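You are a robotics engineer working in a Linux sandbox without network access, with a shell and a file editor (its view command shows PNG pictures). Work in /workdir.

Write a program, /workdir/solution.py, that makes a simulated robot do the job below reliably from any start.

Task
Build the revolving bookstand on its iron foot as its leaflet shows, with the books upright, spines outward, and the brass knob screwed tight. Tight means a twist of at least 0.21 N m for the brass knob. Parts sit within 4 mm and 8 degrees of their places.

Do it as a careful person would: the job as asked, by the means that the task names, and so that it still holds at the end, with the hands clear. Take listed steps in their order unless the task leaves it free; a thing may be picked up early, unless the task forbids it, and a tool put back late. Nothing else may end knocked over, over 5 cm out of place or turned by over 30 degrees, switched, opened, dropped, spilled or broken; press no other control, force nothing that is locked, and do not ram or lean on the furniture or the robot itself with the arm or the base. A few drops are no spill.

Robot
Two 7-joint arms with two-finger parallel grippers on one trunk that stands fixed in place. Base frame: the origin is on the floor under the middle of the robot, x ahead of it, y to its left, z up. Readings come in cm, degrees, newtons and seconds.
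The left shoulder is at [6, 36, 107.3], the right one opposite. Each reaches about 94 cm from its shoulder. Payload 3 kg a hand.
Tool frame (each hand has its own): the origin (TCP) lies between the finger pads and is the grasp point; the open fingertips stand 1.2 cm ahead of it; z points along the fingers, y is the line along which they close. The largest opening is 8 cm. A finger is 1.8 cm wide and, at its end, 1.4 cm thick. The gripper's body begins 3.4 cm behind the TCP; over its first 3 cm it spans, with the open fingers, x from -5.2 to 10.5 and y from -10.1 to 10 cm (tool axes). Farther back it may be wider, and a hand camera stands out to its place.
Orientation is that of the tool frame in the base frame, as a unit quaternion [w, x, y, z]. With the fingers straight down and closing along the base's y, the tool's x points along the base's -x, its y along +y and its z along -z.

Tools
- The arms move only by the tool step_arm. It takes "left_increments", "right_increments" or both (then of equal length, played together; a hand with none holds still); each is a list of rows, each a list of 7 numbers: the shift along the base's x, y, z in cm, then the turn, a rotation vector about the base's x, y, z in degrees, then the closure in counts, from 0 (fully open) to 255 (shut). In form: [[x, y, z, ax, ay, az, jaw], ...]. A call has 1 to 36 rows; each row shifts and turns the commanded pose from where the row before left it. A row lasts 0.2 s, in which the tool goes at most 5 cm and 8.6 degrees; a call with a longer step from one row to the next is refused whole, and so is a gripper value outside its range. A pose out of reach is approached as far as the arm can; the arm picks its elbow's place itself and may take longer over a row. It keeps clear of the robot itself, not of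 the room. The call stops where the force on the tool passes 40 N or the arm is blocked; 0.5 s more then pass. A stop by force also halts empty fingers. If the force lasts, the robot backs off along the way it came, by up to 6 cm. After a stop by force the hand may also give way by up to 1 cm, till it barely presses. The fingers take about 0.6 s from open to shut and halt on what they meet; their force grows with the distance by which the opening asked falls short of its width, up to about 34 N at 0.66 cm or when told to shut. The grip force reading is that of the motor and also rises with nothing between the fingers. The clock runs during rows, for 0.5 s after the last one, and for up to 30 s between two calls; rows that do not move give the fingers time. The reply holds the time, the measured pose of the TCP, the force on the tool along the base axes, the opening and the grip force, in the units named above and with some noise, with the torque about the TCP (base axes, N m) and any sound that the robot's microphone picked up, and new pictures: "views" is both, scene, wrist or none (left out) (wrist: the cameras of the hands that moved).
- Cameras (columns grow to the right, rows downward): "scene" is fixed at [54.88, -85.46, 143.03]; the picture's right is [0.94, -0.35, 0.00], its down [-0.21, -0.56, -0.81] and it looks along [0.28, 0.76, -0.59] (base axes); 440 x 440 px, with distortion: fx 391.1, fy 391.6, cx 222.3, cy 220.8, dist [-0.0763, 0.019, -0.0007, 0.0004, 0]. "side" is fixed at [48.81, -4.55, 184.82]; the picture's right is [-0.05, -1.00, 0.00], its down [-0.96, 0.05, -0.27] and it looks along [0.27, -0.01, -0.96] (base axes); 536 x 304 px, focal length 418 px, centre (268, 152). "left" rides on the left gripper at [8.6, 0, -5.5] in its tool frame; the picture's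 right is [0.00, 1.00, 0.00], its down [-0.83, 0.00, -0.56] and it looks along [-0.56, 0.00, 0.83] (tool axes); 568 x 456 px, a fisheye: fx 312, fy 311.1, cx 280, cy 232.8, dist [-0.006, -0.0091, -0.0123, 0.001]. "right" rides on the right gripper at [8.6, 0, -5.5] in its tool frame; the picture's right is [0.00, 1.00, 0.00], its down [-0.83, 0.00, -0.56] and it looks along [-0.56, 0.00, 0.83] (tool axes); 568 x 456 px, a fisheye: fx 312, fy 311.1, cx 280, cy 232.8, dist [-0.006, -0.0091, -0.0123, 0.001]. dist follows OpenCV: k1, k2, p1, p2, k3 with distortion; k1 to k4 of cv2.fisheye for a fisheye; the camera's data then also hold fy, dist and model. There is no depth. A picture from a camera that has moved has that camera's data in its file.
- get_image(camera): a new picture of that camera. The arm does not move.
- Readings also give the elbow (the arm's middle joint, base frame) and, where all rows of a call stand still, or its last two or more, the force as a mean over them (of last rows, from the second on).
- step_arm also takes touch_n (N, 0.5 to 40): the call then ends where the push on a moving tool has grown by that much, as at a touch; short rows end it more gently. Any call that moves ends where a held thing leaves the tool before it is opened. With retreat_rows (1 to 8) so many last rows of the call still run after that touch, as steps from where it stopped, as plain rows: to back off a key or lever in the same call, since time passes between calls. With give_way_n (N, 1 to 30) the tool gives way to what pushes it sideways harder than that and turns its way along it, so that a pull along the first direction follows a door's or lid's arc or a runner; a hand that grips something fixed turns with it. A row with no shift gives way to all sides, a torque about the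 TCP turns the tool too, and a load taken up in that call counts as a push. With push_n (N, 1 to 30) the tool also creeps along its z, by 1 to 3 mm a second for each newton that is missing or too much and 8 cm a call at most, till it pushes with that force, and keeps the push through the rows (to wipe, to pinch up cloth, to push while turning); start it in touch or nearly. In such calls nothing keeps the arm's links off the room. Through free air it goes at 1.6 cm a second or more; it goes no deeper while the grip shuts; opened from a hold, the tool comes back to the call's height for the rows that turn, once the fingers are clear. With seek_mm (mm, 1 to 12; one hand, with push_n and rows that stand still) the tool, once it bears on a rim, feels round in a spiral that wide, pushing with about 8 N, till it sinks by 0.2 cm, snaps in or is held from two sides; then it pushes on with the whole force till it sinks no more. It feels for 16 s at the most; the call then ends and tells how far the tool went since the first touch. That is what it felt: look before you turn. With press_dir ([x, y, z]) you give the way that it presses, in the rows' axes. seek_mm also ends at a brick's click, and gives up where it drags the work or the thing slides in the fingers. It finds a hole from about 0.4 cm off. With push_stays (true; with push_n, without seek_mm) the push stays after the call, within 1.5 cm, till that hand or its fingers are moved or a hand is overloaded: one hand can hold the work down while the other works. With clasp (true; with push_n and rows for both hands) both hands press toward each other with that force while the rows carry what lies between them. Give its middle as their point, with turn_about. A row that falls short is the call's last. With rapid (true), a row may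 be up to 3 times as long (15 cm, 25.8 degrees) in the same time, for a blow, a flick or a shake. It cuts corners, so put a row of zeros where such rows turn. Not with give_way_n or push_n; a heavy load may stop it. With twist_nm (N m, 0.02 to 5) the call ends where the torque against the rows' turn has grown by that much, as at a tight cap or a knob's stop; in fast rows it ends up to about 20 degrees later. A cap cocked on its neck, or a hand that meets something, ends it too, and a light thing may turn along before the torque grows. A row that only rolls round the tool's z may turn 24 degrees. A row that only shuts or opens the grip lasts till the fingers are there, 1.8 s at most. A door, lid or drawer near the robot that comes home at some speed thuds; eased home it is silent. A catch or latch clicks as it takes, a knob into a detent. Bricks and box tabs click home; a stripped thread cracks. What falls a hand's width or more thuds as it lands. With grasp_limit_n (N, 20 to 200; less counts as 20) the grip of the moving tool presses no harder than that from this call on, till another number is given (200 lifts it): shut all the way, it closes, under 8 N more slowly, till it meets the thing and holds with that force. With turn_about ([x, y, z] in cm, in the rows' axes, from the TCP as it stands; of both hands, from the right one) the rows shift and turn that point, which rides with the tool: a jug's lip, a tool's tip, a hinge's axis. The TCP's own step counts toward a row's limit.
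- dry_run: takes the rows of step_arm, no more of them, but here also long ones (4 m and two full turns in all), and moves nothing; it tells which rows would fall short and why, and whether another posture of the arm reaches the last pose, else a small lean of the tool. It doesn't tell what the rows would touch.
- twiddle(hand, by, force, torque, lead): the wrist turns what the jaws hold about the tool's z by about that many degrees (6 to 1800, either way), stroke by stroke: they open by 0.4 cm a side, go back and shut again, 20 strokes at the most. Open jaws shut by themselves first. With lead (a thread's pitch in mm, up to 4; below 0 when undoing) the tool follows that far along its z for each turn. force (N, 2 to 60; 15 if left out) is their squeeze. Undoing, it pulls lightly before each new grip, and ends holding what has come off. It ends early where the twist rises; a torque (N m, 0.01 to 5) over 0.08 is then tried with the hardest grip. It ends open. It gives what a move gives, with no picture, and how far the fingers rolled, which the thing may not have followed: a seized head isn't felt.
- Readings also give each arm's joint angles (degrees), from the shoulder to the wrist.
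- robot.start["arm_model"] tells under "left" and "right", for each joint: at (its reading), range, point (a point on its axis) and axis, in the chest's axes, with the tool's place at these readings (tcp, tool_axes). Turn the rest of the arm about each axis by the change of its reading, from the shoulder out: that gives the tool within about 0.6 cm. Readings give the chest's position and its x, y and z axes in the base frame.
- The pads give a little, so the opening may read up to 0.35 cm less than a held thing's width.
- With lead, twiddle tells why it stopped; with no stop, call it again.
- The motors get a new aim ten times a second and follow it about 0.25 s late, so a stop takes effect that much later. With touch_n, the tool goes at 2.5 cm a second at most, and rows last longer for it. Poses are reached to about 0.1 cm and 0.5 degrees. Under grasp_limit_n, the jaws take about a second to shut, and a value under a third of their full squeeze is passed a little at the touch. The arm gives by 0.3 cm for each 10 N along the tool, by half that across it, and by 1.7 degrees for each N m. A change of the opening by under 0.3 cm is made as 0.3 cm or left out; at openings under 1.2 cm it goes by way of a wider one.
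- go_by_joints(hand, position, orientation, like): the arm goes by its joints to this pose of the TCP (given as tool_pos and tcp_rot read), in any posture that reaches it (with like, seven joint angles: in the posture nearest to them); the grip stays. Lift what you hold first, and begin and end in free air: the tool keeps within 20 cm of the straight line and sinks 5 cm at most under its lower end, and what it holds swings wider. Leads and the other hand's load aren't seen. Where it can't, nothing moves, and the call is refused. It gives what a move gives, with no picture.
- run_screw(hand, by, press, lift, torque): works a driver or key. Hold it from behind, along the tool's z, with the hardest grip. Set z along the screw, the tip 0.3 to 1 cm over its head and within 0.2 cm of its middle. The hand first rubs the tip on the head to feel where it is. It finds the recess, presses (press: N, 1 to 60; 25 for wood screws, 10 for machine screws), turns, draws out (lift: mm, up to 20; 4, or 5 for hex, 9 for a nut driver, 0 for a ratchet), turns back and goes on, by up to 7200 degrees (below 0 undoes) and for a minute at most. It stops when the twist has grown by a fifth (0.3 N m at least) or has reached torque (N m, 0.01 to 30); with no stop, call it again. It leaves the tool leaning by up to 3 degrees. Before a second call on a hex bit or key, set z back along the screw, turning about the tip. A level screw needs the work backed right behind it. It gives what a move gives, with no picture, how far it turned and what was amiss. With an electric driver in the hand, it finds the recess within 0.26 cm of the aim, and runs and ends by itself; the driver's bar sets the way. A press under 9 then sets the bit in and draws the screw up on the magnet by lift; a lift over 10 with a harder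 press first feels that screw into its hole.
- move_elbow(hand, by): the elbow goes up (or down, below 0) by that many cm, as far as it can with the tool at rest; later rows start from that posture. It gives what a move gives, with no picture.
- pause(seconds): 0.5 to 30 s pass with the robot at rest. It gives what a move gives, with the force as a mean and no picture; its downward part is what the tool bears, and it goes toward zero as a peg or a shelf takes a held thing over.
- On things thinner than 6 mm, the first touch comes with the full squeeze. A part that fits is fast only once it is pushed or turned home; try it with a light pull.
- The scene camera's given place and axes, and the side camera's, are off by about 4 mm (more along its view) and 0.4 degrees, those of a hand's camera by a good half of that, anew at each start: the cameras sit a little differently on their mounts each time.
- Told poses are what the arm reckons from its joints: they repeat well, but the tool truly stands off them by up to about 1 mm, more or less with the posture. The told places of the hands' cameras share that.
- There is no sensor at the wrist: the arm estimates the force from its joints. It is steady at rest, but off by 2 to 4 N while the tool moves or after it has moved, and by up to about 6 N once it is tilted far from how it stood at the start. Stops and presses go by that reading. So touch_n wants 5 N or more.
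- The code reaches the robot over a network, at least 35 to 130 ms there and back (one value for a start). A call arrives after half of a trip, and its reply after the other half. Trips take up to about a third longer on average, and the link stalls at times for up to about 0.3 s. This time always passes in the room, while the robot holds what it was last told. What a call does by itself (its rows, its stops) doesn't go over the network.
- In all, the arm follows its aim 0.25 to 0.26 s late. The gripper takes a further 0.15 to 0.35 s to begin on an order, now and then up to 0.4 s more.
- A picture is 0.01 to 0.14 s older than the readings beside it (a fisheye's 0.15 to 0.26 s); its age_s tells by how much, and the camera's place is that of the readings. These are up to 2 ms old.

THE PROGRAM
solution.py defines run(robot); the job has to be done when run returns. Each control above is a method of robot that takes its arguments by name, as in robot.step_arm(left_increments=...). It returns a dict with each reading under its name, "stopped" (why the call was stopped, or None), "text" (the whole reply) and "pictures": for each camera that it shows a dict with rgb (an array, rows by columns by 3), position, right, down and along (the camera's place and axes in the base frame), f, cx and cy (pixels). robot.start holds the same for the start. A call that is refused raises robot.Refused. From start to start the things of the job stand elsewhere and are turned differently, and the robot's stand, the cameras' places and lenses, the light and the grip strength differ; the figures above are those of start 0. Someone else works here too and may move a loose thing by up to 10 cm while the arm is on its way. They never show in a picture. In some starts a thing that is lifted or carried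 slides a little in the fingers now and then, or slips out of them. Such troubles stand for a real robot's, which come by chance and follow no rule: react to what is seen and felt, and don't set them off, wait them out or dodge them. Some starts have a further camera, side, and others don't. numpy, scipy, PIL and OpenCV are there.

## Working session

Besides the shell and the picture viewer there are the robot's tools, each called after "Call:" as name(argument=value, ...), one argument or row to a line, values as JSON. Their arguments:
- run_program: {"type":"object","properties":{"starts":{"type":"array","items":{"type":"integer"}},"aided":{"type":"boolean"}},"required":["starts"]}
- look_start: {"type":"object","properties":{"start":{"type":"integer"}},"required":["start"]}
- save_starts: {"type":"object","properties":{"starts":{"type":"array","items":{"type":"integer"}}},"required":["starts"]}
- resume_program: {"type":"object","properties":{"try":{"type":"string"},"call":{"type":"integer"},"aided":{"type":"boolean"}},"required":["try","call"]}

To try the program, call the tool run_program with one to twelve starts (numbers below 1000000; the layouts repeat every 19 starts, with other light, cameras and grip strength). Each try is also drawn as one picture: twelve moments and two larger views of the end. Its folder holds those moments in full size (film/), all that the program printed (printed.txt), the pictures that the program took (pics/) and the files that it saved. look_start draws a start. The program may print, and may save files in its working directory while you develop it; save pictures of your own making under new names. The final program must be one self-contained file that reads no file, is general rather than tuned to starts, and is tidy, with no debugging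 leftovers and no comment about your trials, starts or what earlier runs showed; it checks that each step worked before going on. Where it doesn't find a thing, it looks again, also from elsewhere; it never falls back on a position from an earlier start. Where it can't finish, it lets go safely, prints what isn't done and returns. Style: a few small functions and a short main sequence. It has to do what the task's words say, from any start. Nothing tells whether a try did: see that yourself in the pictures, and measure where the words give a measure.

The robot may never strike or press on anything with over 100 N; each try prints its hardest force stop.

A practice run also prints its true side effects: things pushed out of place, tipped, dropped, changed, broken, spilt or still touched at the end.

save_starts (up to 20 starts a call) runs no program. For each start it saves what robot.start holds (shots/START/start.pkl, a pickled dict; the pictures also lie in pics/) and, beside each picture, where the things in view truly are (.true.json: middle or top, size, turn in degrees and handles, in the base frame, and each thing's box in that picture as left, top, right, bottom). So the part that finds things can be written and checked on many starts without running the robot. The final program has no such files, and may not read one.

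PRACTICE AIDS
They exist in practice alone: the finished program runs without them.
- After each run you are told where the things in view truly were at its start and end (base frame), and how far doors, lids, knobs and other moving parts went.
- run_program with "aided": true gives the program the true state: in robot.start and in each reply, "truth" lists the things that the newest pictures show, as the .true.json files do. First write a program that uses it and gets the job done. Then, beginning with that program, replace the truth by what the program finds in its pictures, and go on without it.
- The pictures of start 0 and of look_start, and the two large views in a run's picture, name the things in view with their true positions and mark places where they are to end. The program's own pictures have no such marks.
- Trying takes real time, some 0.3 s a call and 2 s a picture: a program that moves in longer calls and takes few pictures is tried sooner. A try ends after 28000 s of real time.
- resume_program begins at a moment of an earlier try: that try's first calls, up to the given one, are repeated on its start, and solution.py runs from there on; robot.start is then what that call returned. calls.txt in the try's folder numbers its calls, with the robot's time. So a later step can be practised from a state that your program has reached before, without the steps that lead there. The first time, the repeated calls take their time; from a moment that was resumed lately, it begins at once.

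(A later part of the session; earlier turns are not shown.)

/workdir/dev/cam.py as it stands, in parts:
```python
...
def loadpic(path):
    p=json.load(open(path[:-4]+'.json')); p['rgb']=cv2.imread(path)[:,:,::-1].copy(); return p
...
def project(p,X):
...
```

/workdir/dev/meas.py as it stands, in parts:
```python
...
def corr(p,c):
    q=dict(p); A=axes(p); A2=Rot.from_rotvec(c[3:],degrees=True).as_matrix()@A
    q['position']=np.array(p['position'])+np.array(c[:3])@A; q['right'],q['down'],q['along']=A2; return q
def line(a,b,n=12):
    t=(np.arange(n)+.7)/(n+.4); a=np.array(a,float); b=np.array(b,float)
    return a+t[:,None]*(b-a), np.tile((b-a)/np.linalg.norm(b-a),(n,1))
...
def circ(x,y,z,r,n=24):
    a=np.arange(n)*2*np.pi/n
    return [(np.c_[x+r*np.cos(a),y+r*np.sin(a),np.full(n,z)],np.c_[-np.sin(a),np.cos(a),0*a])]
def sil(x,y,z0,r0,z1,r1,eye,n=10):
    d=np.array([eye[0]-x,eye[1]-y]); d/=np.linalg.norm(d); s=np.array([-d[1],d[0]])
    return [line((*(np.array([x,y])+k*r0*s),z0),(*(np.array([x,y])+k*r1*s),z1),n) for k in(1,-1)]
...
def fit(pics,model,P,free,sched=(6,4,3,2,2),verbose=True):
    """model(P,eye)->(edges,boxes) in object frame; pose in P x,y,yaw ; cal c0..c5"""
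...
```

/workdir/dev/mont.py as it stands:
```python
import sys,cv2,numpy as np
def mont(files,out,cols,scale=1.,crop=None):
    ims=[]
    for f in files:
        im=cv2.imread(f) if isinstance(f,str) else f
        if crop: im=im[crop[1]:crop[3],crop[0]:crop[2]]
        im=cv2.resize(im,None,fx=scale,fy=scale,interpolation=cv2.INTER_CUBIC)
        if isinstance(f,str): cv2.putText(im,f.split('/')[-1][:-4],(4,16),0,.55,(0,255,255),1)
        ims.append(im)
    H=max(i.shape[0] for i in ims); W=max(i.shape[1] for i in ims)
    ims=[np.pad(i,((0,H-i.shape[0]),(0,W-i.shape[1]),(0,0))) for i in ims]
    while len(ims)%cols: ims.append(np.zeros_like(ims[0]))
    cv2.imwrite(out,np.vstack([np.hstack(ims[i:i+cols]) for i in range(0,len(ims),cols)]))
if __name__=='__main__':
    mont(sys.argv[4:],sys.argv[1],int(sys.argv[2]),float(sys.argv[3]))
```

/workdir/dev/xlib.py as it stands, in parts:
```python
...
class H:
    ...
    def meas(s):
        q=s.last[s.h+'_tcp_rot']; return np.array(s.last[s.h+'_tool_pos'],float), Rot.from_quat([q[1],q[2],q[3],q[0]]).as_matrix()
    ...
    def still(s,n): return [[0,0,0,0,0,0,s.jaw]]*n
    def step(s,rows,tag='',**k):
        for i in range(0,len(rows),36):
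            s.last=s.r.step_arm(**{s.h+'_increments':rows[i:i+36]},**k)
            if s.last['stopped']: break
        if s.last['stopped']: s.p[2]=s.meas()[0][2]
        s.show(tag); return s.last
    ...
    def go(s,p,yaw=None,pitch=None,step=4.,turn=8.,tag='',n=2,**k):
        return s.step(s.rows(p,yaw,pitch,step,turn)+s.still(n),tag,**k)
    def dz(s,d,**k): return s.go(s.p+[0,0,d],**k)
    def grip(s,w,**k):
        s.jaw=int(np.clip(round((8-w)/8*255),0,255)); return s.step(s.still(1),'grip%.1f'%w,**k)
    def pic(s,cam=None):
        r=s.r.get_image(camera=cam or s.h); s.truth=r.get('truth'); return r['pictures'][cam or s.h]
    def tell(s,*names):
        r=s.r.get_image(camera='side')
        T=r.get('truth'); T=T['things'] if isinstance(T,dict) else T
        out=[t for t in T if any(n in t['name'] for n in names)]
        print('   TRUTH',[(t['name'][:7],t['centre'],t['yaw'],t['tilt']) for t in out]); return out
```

Call:
resume_program(
  try="runs/014_start19",
  call=48,
  aided=true,
)

```text
start 19: the program ran to its end; ended at 137 s after 19 calls; force stops 0; side effects: case shelf is still touched; picture: runs/015_start19/film.png
truly, at the start (base frame, cm): iron foot middle [74.1, -4.2, 77.4], turned -142.0 degrees; turning shelf middle [81.0, 15.0, 81.6], turned -88.0 degrees; divider panel middle [73.5, 29.5, 79.8], turned -90.0 degrees; divider panel middle [77.8, 29.5, 79.8], turned -90.0 degrees; divider panel middle [82.1, 29.5, 79.8], turned -90.0 degrees; divider panel middle [86.4, 29.5, 79.8], turned -90.0 degrees; corner post middle [73.5, -42.0, 80.1], turned -90.0 degrees; corner post middle [77.8, -42.0, 80.1], turned -90.0 degrees; corner post middle [82.1, -42.0, 80.1], turned -90.0 degrees; corner post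 middle [86.4, -42.0, 80.1], turned -90.0 degrees; red miniature book middle [60.0, 12.1, 78.7], turned 31.0 degrees; red miniature book middle [60.6, -32.8, 78.7], turned -90.0 degrees; blue miniature book middle [72.4, -23.7, 78.7], turned 62.0 degrees; blue miniature book middle [69.0, 25.9, 78.7], turned -13.0 degrees; yellow miniature book middle [57.6, -6.2, 78.7], turned 137.0 degrees; yellow miniature book middle [70.3, -32.3, 78.7], turned -177.0 degrees
truly, at the end (base frame, cm): iron foot middle [68.0, -3.0, 77.4], turned -142.0 degrees; turning shelf middle [68.0, -3.0, 83.6], turned -90.0 degrees; divider panel middle [73.5, 29.5, 79.8], turned -90.0 degrees; divider panel middle [77.8, 29.5, 79.8], turned -90.0 degrees; divider panel middle [82.1, 29.5, 79.8], turned -90.0 degrees; divider panel middle [86.4, 29.5, 79.8], turned -90.0 degrees; corner post middle [73.5, -42.0, 80.1], turned -90.0 degrees; corner post middle [77.8, -42.0, 80.1], turned -90.0 degrees; corner post middle [82.1, -42.0, 80.1], turned -90.0 degrees; corner post middle [86.4, -42.0, 80.1], turned -90.0 degrees; red miniature book middle [60.0, 12.1, 78.7], turned 31.0 degrees; red miniature book middle [60.6, -32.8, 78.7], turned -90.0 degrees; blue miniature book middle [72.4, -23.7, 78.7], turned 62.0 degrees; blue miniature book middle [69.0, 25.9, 78.7], turned -13.0 degrees; yellow miniature book middle [57.5, -6.2, 78.7], turned 138.0 degrees; yellow miniature book middle [70.3, -32.3, 78.7], turned -177.0 degrees
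 l [ 54.97  35.06 101.93] [ 0.1 -0.   0.2] F [1.5, 0.1, 0.0] Tz -0.03 o 3.99 g 0.1
 r [67.98 -2.9  92.07] [-0.  -0.1  0.2] F [0.2, 0.6, -1.7] Tz -0.18 o 2.75 g 21.9
 r [68.   -2.95 92.06] [-1.000e-01  1.000e-01 -1.456e+02] F [0.6, -0.1, -0.5] Tz -0.1 o 2.75 g 22.6
 r [67.97 -2.98 91.47] [-1.000e-01  1.000e-01 -1.456e+02] F [-0.3, 0.2, -0.3] Tz 0.03 o 2.75 g 22.4
 r [68.   -2.94 91.46] [-1.000e-01 -0.000e+00  1.745e+02] F [-0.9, -2.0, 5.9] Tz -0.1 o 2.75 g 22.6
 r [68.01 -2.96 91.45] [-2.000e-01 -1.000e-01  1.344e+02] F [1.2, 1.8, 4.3] Tz 0.05 o 2.75 g 21.8
 r [68.02 -2.96 91.44] [-0.2 -0.1 94.6] F [-1.7, -1.1, 6.4] Tz -0.06 o 2.75 g 21.9
 r [68.02 -2.98 91.42] [-0.1  0.1 54.5] F [0.5, 1.5, 4.5] Tz -0.19 o 2.75 g 21.8
 r [68.04 -2.97 91.4 ] [ 0.1 -0.5 14.5] F [1.2, 1.3, 5.2] Tz -0.12 o 2.75 g 22.4
 r [68.02 -2.98 91.39] [ -0.1  -0.2 -25.4] F [-1.9, -1.0, 4.9] Tz -0.09 o 2.75 g 21.5
 r [68.05 -3.01 91.39] [  0.3  -0.2 -65.4] F [1.8, -1.1, 6.1] Tz 0.04 o 2.75 g 22.0
 r [68.01 -3.02 91.33] [   0.     0.  -105.6] F [-0.7, -0.7, 3.6] Tz -0.04 o 2.75 g 22.1
   TRUTH [('turning', [68.0, -3.0, 83.6], -90.0, 0)]
pull r [67.99 -2.97 91.33] [   0.     0.  -105.5] F [-0.3, -0.3, -0.3] Tz -0.1 o 2.75 g 21.9
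 r [67.98 -2.97 91.33] [   0.     0.  -105.5] F [-1.5, -0.9, 3.3] Tz -0.1 o 2.75 g 22.4
tw r [67.99 -3.09 91.01] [-0.3  0.2 74.4] F [1.4, 0.4, 0.6] Tz 0.08 o 0.7 g 22.3 heard: thud fingers rolled: 0.0 strokes: 0 stopped: the grip shut on nothing
   TRUTH [('turning', [68.0, -3.0, 83.6], -90.0, 0)]
```

```bash
cd /workdir/runs/015_start19; ls pics | tr '\n' ' '; python3 - <<'E'
import cv2,glob,numpy as np
fs=['../014_start19/pics/064_right.png']+sorted(glob.glob('pics/*_right.png'))[-2:]
ims=[]
for f in fs:
    im=cv2.imread(f)[240:456,180:380]; im=(255*(im/255.)**.5).astype(np.uint8); ims.append(cv2.resize(im,None,fx=3,fy=3,interpolation=cv2.INTER_CUBIC))
im=cv2.imread('../014_start19/pics/068_right.png')[60:276,240:440]; ims.append(cv2.resize(im,None,fx=3,fy=3,interpolation=cv2.INTER_CUBIC))
cv2.imwrite('/workdir/v/a.png',np.vstack([np.hstack(ims[:2]),np.hstack(ims[2:])]))
E
```

```text
080_right.json 080_right.png 081_side.json 081_side.png 086_right.json 086_right.png 087_side.json 087_side.png 
```

View /workdir/v/a.png

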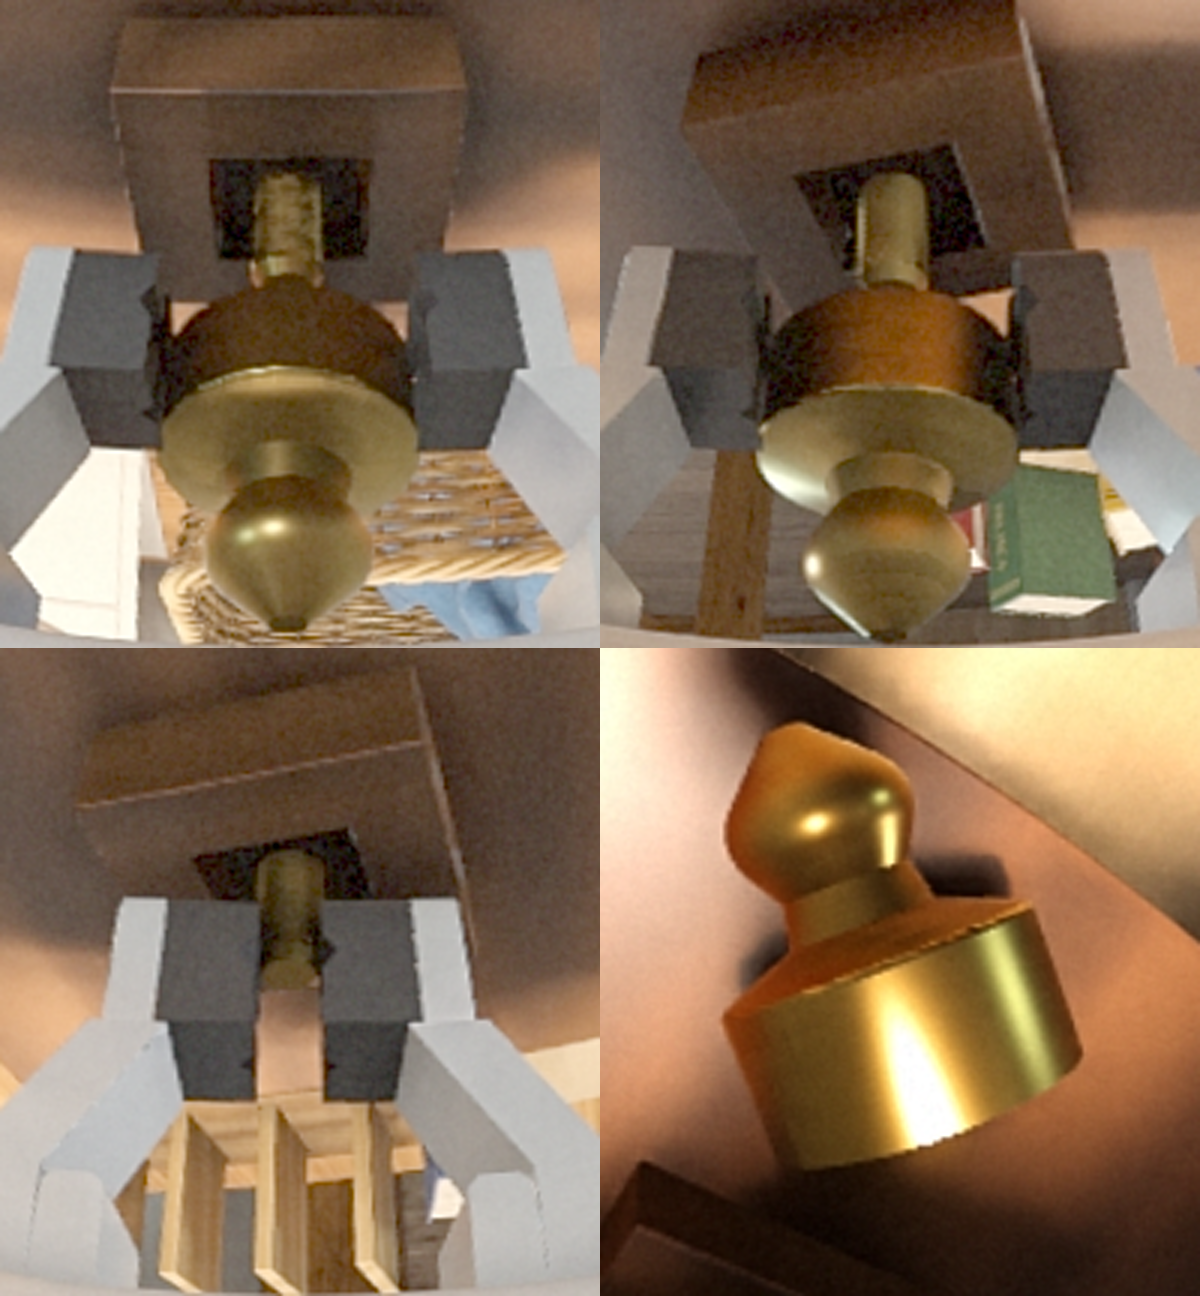

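```bash
cd /workdir/runs; ls 012_start0/pics | tr '\n' ' '; python3 - <<'E'
import cv2,glob,numpy as np
fs=['011_start0/pics/069_right.png','011_start0/pics/072_right.png',sorted(glob.glob('012_start0/pics/*_right.png'))[0],'014_start19/pics/064_right.png']
ims=[]
for f in fs:
    im=cv2.imread(f)[256:456,200:360]; im=(255*(im/255.)**.5).astype(np.uint8); ims.append(cv2.resize(im,None,fx=3,fy=3,interpolation=cv2.INTER_CUBIC))
import sys; sys.path.insert(0,'../dev')
from cam import *
im2=[]
for n in (112,115,117,119):
    p=loadpic('006_start0/pics/%03d_right.png'%n); u=project(p,[54.71,-27.65,76]); k=5
    A=np.array([[k,0,240-k*u[0]],[0,k,300-k*u[1]]]); im2.append(cv2.warpAffine((255*(p['rgb'][:,:,::-1]/255.)**.6).astype(np.uint8),A,(480,600),flags=cv2.INTER_CUBIC)); print(p['position'])
cv2.imwrite('/workdir/v/a.png',np.vstack([np.hstack(ims),np.hstack(im2)]))
E
```

```text
075_right.json 075_right.png 077_right.json 077_right.png 082_right.json 082_right.png 083_side.json 083_side.png 085_right.json 085_right.png 086_side.json 086_side.png 089_right.json 089_right.png 090_side.json 090_side.png [55.98, -31.36, 91.88]
[56.14, -12.76, 91.88]
[55.02, -12.87, 92.04]
[55.02, -12.88, 92.03]
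```

View /workdir/v/a.png

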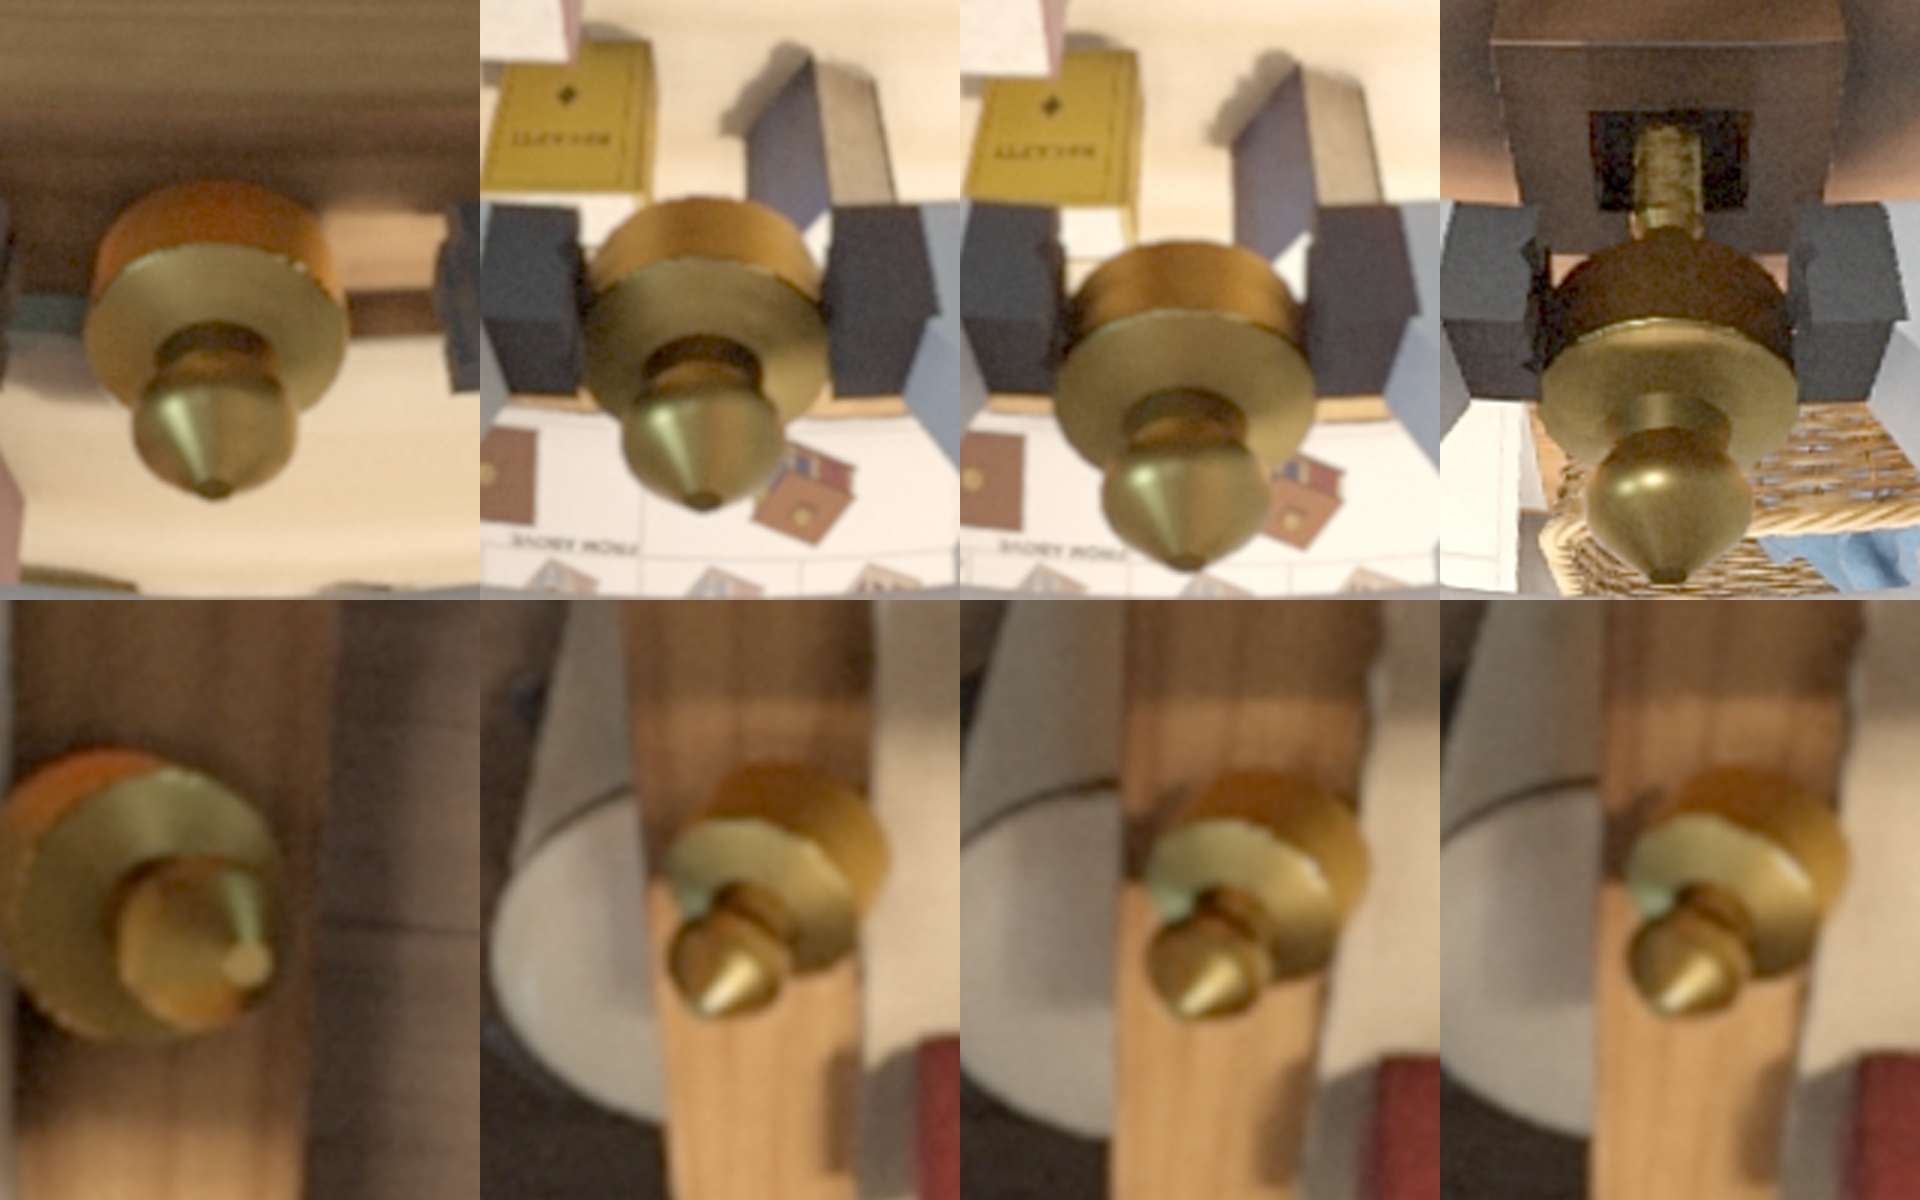

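```bash
cd /workdir; cat > dev/m5.py <<'E'
from meas import *
import pickle
P0=pickle.load(open('dev/P_right.pkl','rb'))
fs=['runs/006_start0/pics/%03d_right.png'%n for n in (107,110,112,115)]+['runs/011_start0/pics/066_right.png','runs/011_start0/pics/069_right.png']
pics=[loadpic(f) for f in fs]
ims=[]
for p in pics:
    q=corr(p,[P0['c%d'%i] for i in range(6)]); u=project(q,[55.5,-27.65,76]); k=4
    A=np.array([[k,0,300-k*u[0]],[0,k,300-k*u[1]]]); im=cv2.warpAffine((255*(p['rgb'][:,:,::-1]/255.)**.6).astype(np.uint8),A,(600,600),flags=cv2.INTER_CUBIC); print(p['position'],u)
    for i in range(0,600,100): cv2.line(im,(i,0),(i,8),(255,255,255)); cv2.line(im,(0,i),(8,i),(255,255,255))
    ims.append(im)
cv2.imwrite('v/a.png',np.vstack([np.hstack(ims[:3]),np.hstack(ims[3:])]))
E
PYTHONPATH=dev python3 dev/m5.py
```

```text
Traceback (most recent call last):
  File "/workdir/dev/m5.py", line 1, in <module>
    from meas import *
  File "/workdir/dev/meas.py", line 2, in <module>
    from cam import *
  File "/workdir/dev/cam.py", line 1, in <module>
    import numpy as np, cv2, json, pickle
ModuleNotFoundError: No module named 'cv2'
```

View /workdir/v/a.png

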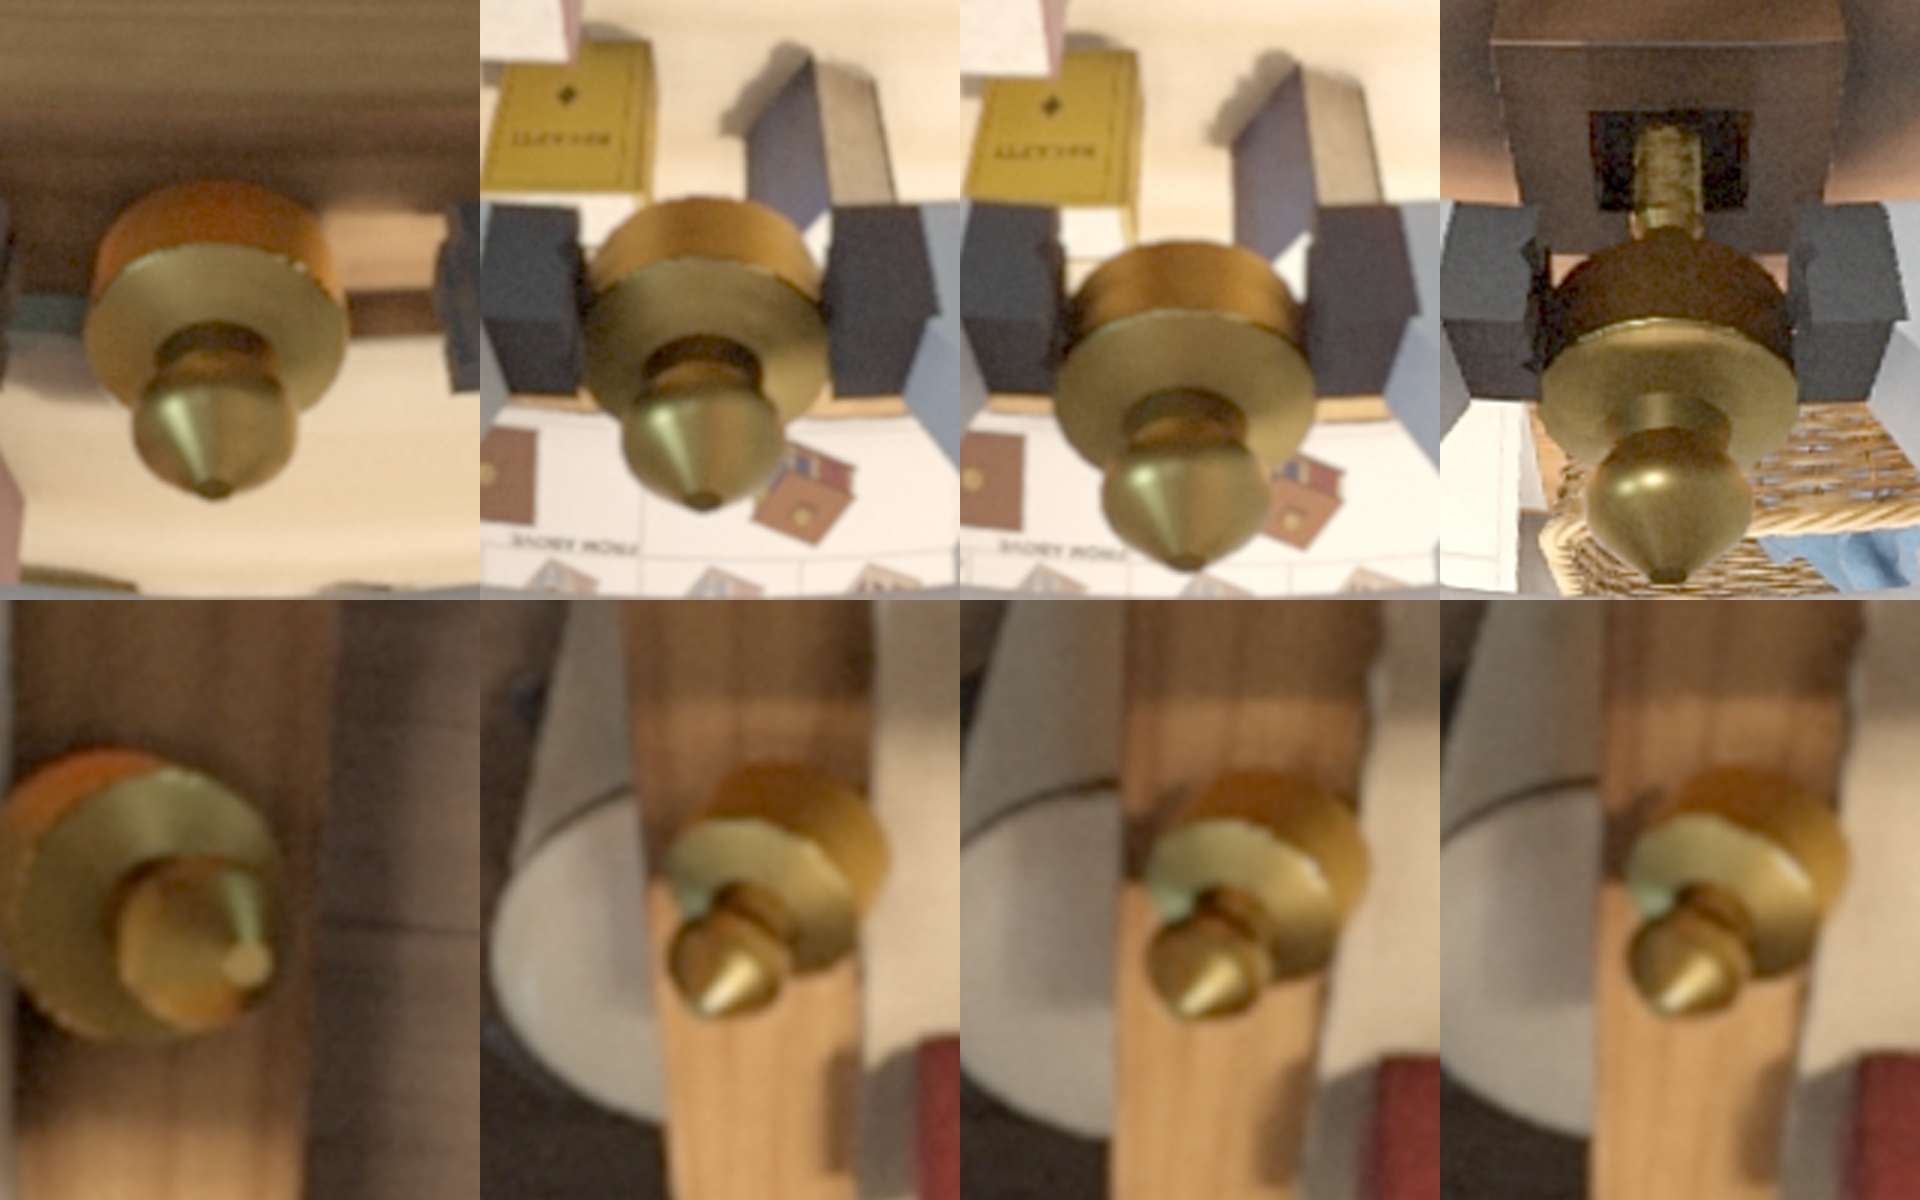

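```bash
cd /workdir; python3 dev/m5.py
```

```text
[56.0, -35.51, 93.41] [286.19053904 181.79945959]
[64.32, -28.54, 93.38] [287.24480944 195.24577818]
[55.98, -31.36, 91.88] [288.77408854  66.77396351]
[56.14, -12.76, 91.88] [267.57264857 228.55721694]
[46.18, -27.54, 85.36] [273.24343098 294.06588332]
[46.2, -27.52, 81.38] [271.52787934 375.62077107]
```

View /workdir/v/a.png

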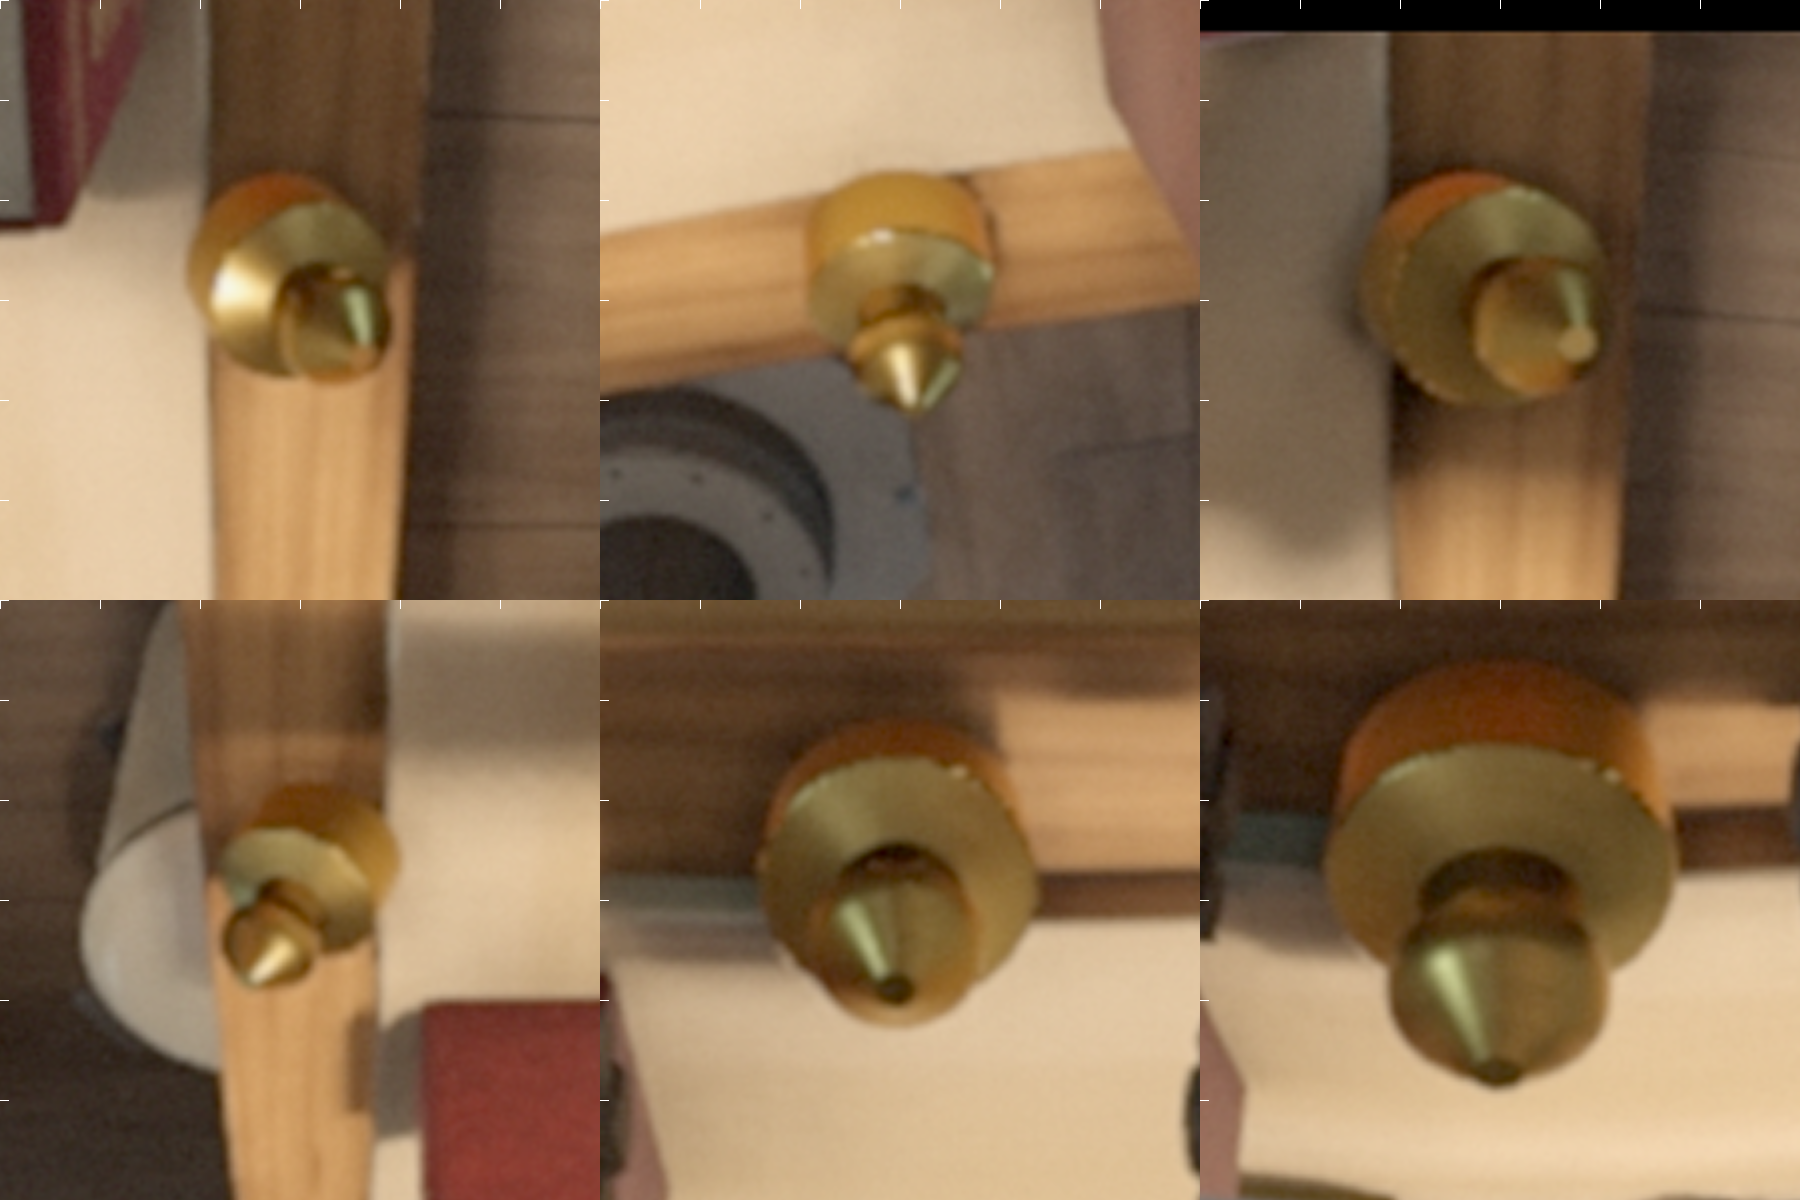

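```bash
cd /workdir; cat > dev/m5.py <<'E'
from meas import *
import pickle
P0=pickle.load(open('dev/P_right.pkl','rb'))
fs=['runs/006_start0/pics/%03d_right.png'%n for n in (107,110,112,115)]+['runs/011_start0/pics/066_right.png','runs/011_start0/pics/069_right.png']
pics=[loadpic(f) for f in fs]
P={k:P0[k] for k in P0 if k[0]=='c' and len(k)==2}; P.update(Kx=55.5,Ky=-27.65,Ka=0,z0=74.2,r0=1.4,z1=75.6,r1=1.4,z3=76.9,r3=.75,z4=77.8,r4=.13,z2=76.0,r2=.55)
def sph(z,r,eye,n=24):
    c=np.array([0,0,z]); d=eye-c; d/=np.linalg.norm(d); a=np.cross(d,[0,0,1.]); a/=np.linalg.norm(a); b=np.cross(d,a); t=np.r_[np.linspace(-.5,.5,6),np.pi+np.linspace(-.5,.5,6)][:,None]
    return [(c+r*(a*np.cos(t)+b*np.sin(t)),-a*np.sin(t)+b*np.cos(t))]
def knob(P,eye):
    E=circ(0,0,P['z0'],P['r0'],36)+circ(0,0,P['z1'],P['r1'],36)+sil(0,0,P['z0'],P['r0'],P['z1'],P['r1'],eye,5)+sph(P['z3'],P['r3'],eye)+circ(0,0,P['z4'],P['r4'],8)+circ(0,0,P['z2'],P['r2'],16)
    return E,[(0,0,P['r0'],P['z0'],P['z1']),(0,0,.55,P['z1'],P['z3']+.5),(0,0,.72,P['z3']-.3,P['z3']+.2)]
ims=fit(pics,[('K',knob)],P,['Kx','Ky','z0','r0','z1','r1','z3','r3','z4','z2','r2'],sched=(8,6,5,4,3,2,2))
cv2.imwrite('v/a.png',np.vstack([np.hstack(ims[:3]),np.hstack(ims[3:])]))
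E
python3 dev/m5.py
```

```text
n 373 med 0.38 {'Kx': 55.713, 'Ky': -27.662, 'z0': 74.568, 'r0': 1.491, 'z1': 75.412, 'r1': 1.621, 'z3': 76.752, 'r3': 0.914, 'z4': 77.642, 'z2': 75.771, 'r2': 0.721}
```

View /workdir/v/a.png

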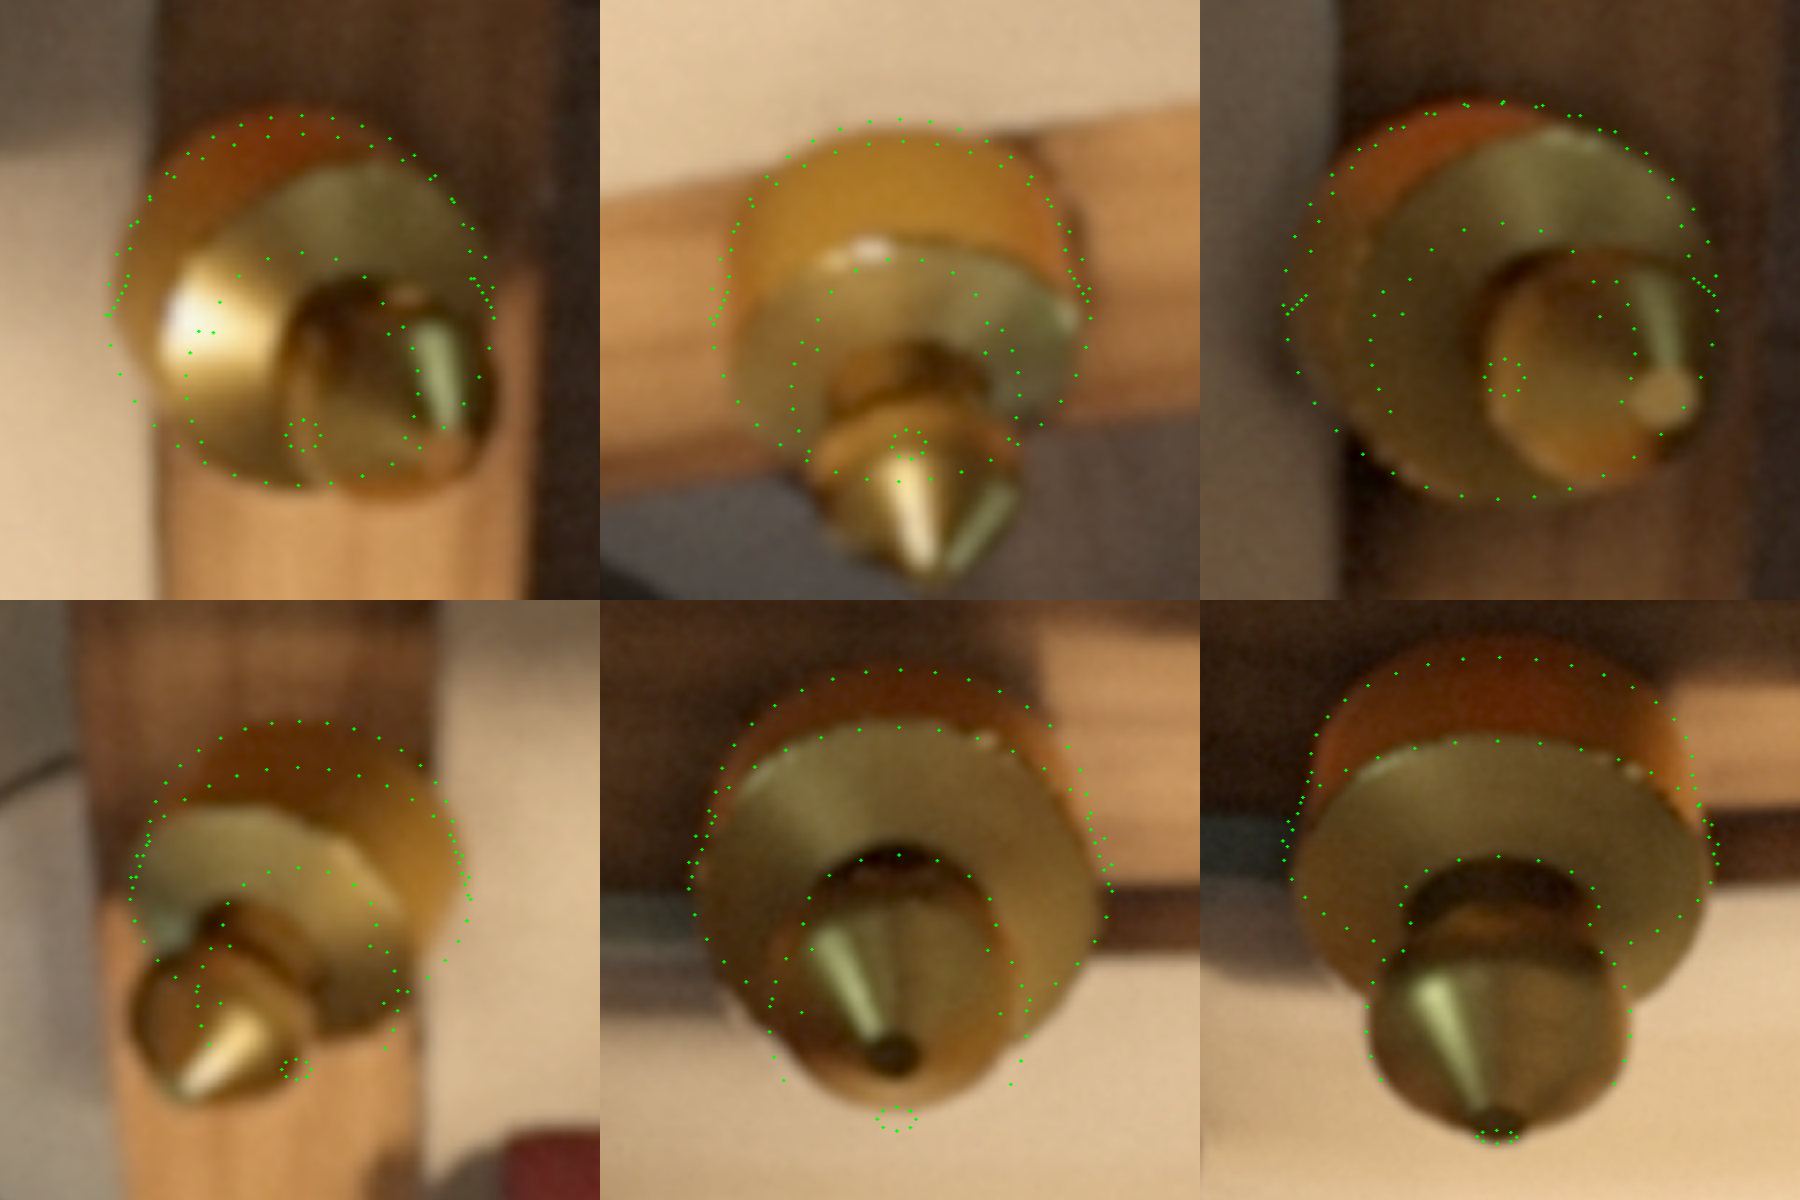

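```bash
cd /workdir
cat > dev/e8.py <<'E'
def run(robot):
    L=H(robot,'left'); R=H(robot,'right'); c=np.array([68,-3,0.]); sh=H.show; H.show=lambda s,tag='':None
    L.go([55,35,102],0)
    R.go([55.6,-27.65,95],0,0); R.grip(5); R.go([55.6,-27.65,80]); R.go([55.6,-27.65,75.7],step=.5); R.grip(0); R.dz(10); R.go([80,-26,86]);
    R.go([80,-26,78]); R.go([80,-26,76.5],step=.2,touch_n=6); R.grip(5); R.go([80,-26,76.3]); R.grip(0); R.grip(5); R.go(R.p,90); R.grip(0); R.grip(5); R.go(R.p,0); H.show=sh; R.grip(0); R.pic(); R.grip(5); R.pic()
    for p,y in (([80,-26,82],0),([80,-26,82],60),([80,-26,82],140),([78,-26,82],-70)): R.go(p,y); R.pic()
    R.go([80,-26,82],0); R.go([80,-26,76.3],step=1); R.grip(0); R.dz(20)
    R.go(c+[0,0,95],215); R.go(c+[0,0,92.5]); R.go(c+[0,0,89],step=.15,touch_n=6,tag='down'); R.step(R.still(3)); R.pic()
    for y in range(215,-70,-60):
        R.go(R.p,y-60,n=1,push_n=6,turn=8); R.p[2]=R.meas()[0][2]
    R.pic(); R.tell('shelf')
    R.dz(.3,tag='pull'); R.dz(-.3)
E
cat dev/xlib.py dev/e8.py > solution.py; sed -n 36,46p runs/014_start19/calls.txt
```

```text
36 70.5 s step_arm
37 71.7 s step_arm
38 73.0 s step_arm
39 75.6 s step_arm
40 76.8 s step_arm
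41 78.6 s step_arm
42 81.6 s step_arm
43 83.2 s step_arm
44 85.2 s step_arm
45 87.8 s step_arm
46 88.9 s step_arm
```

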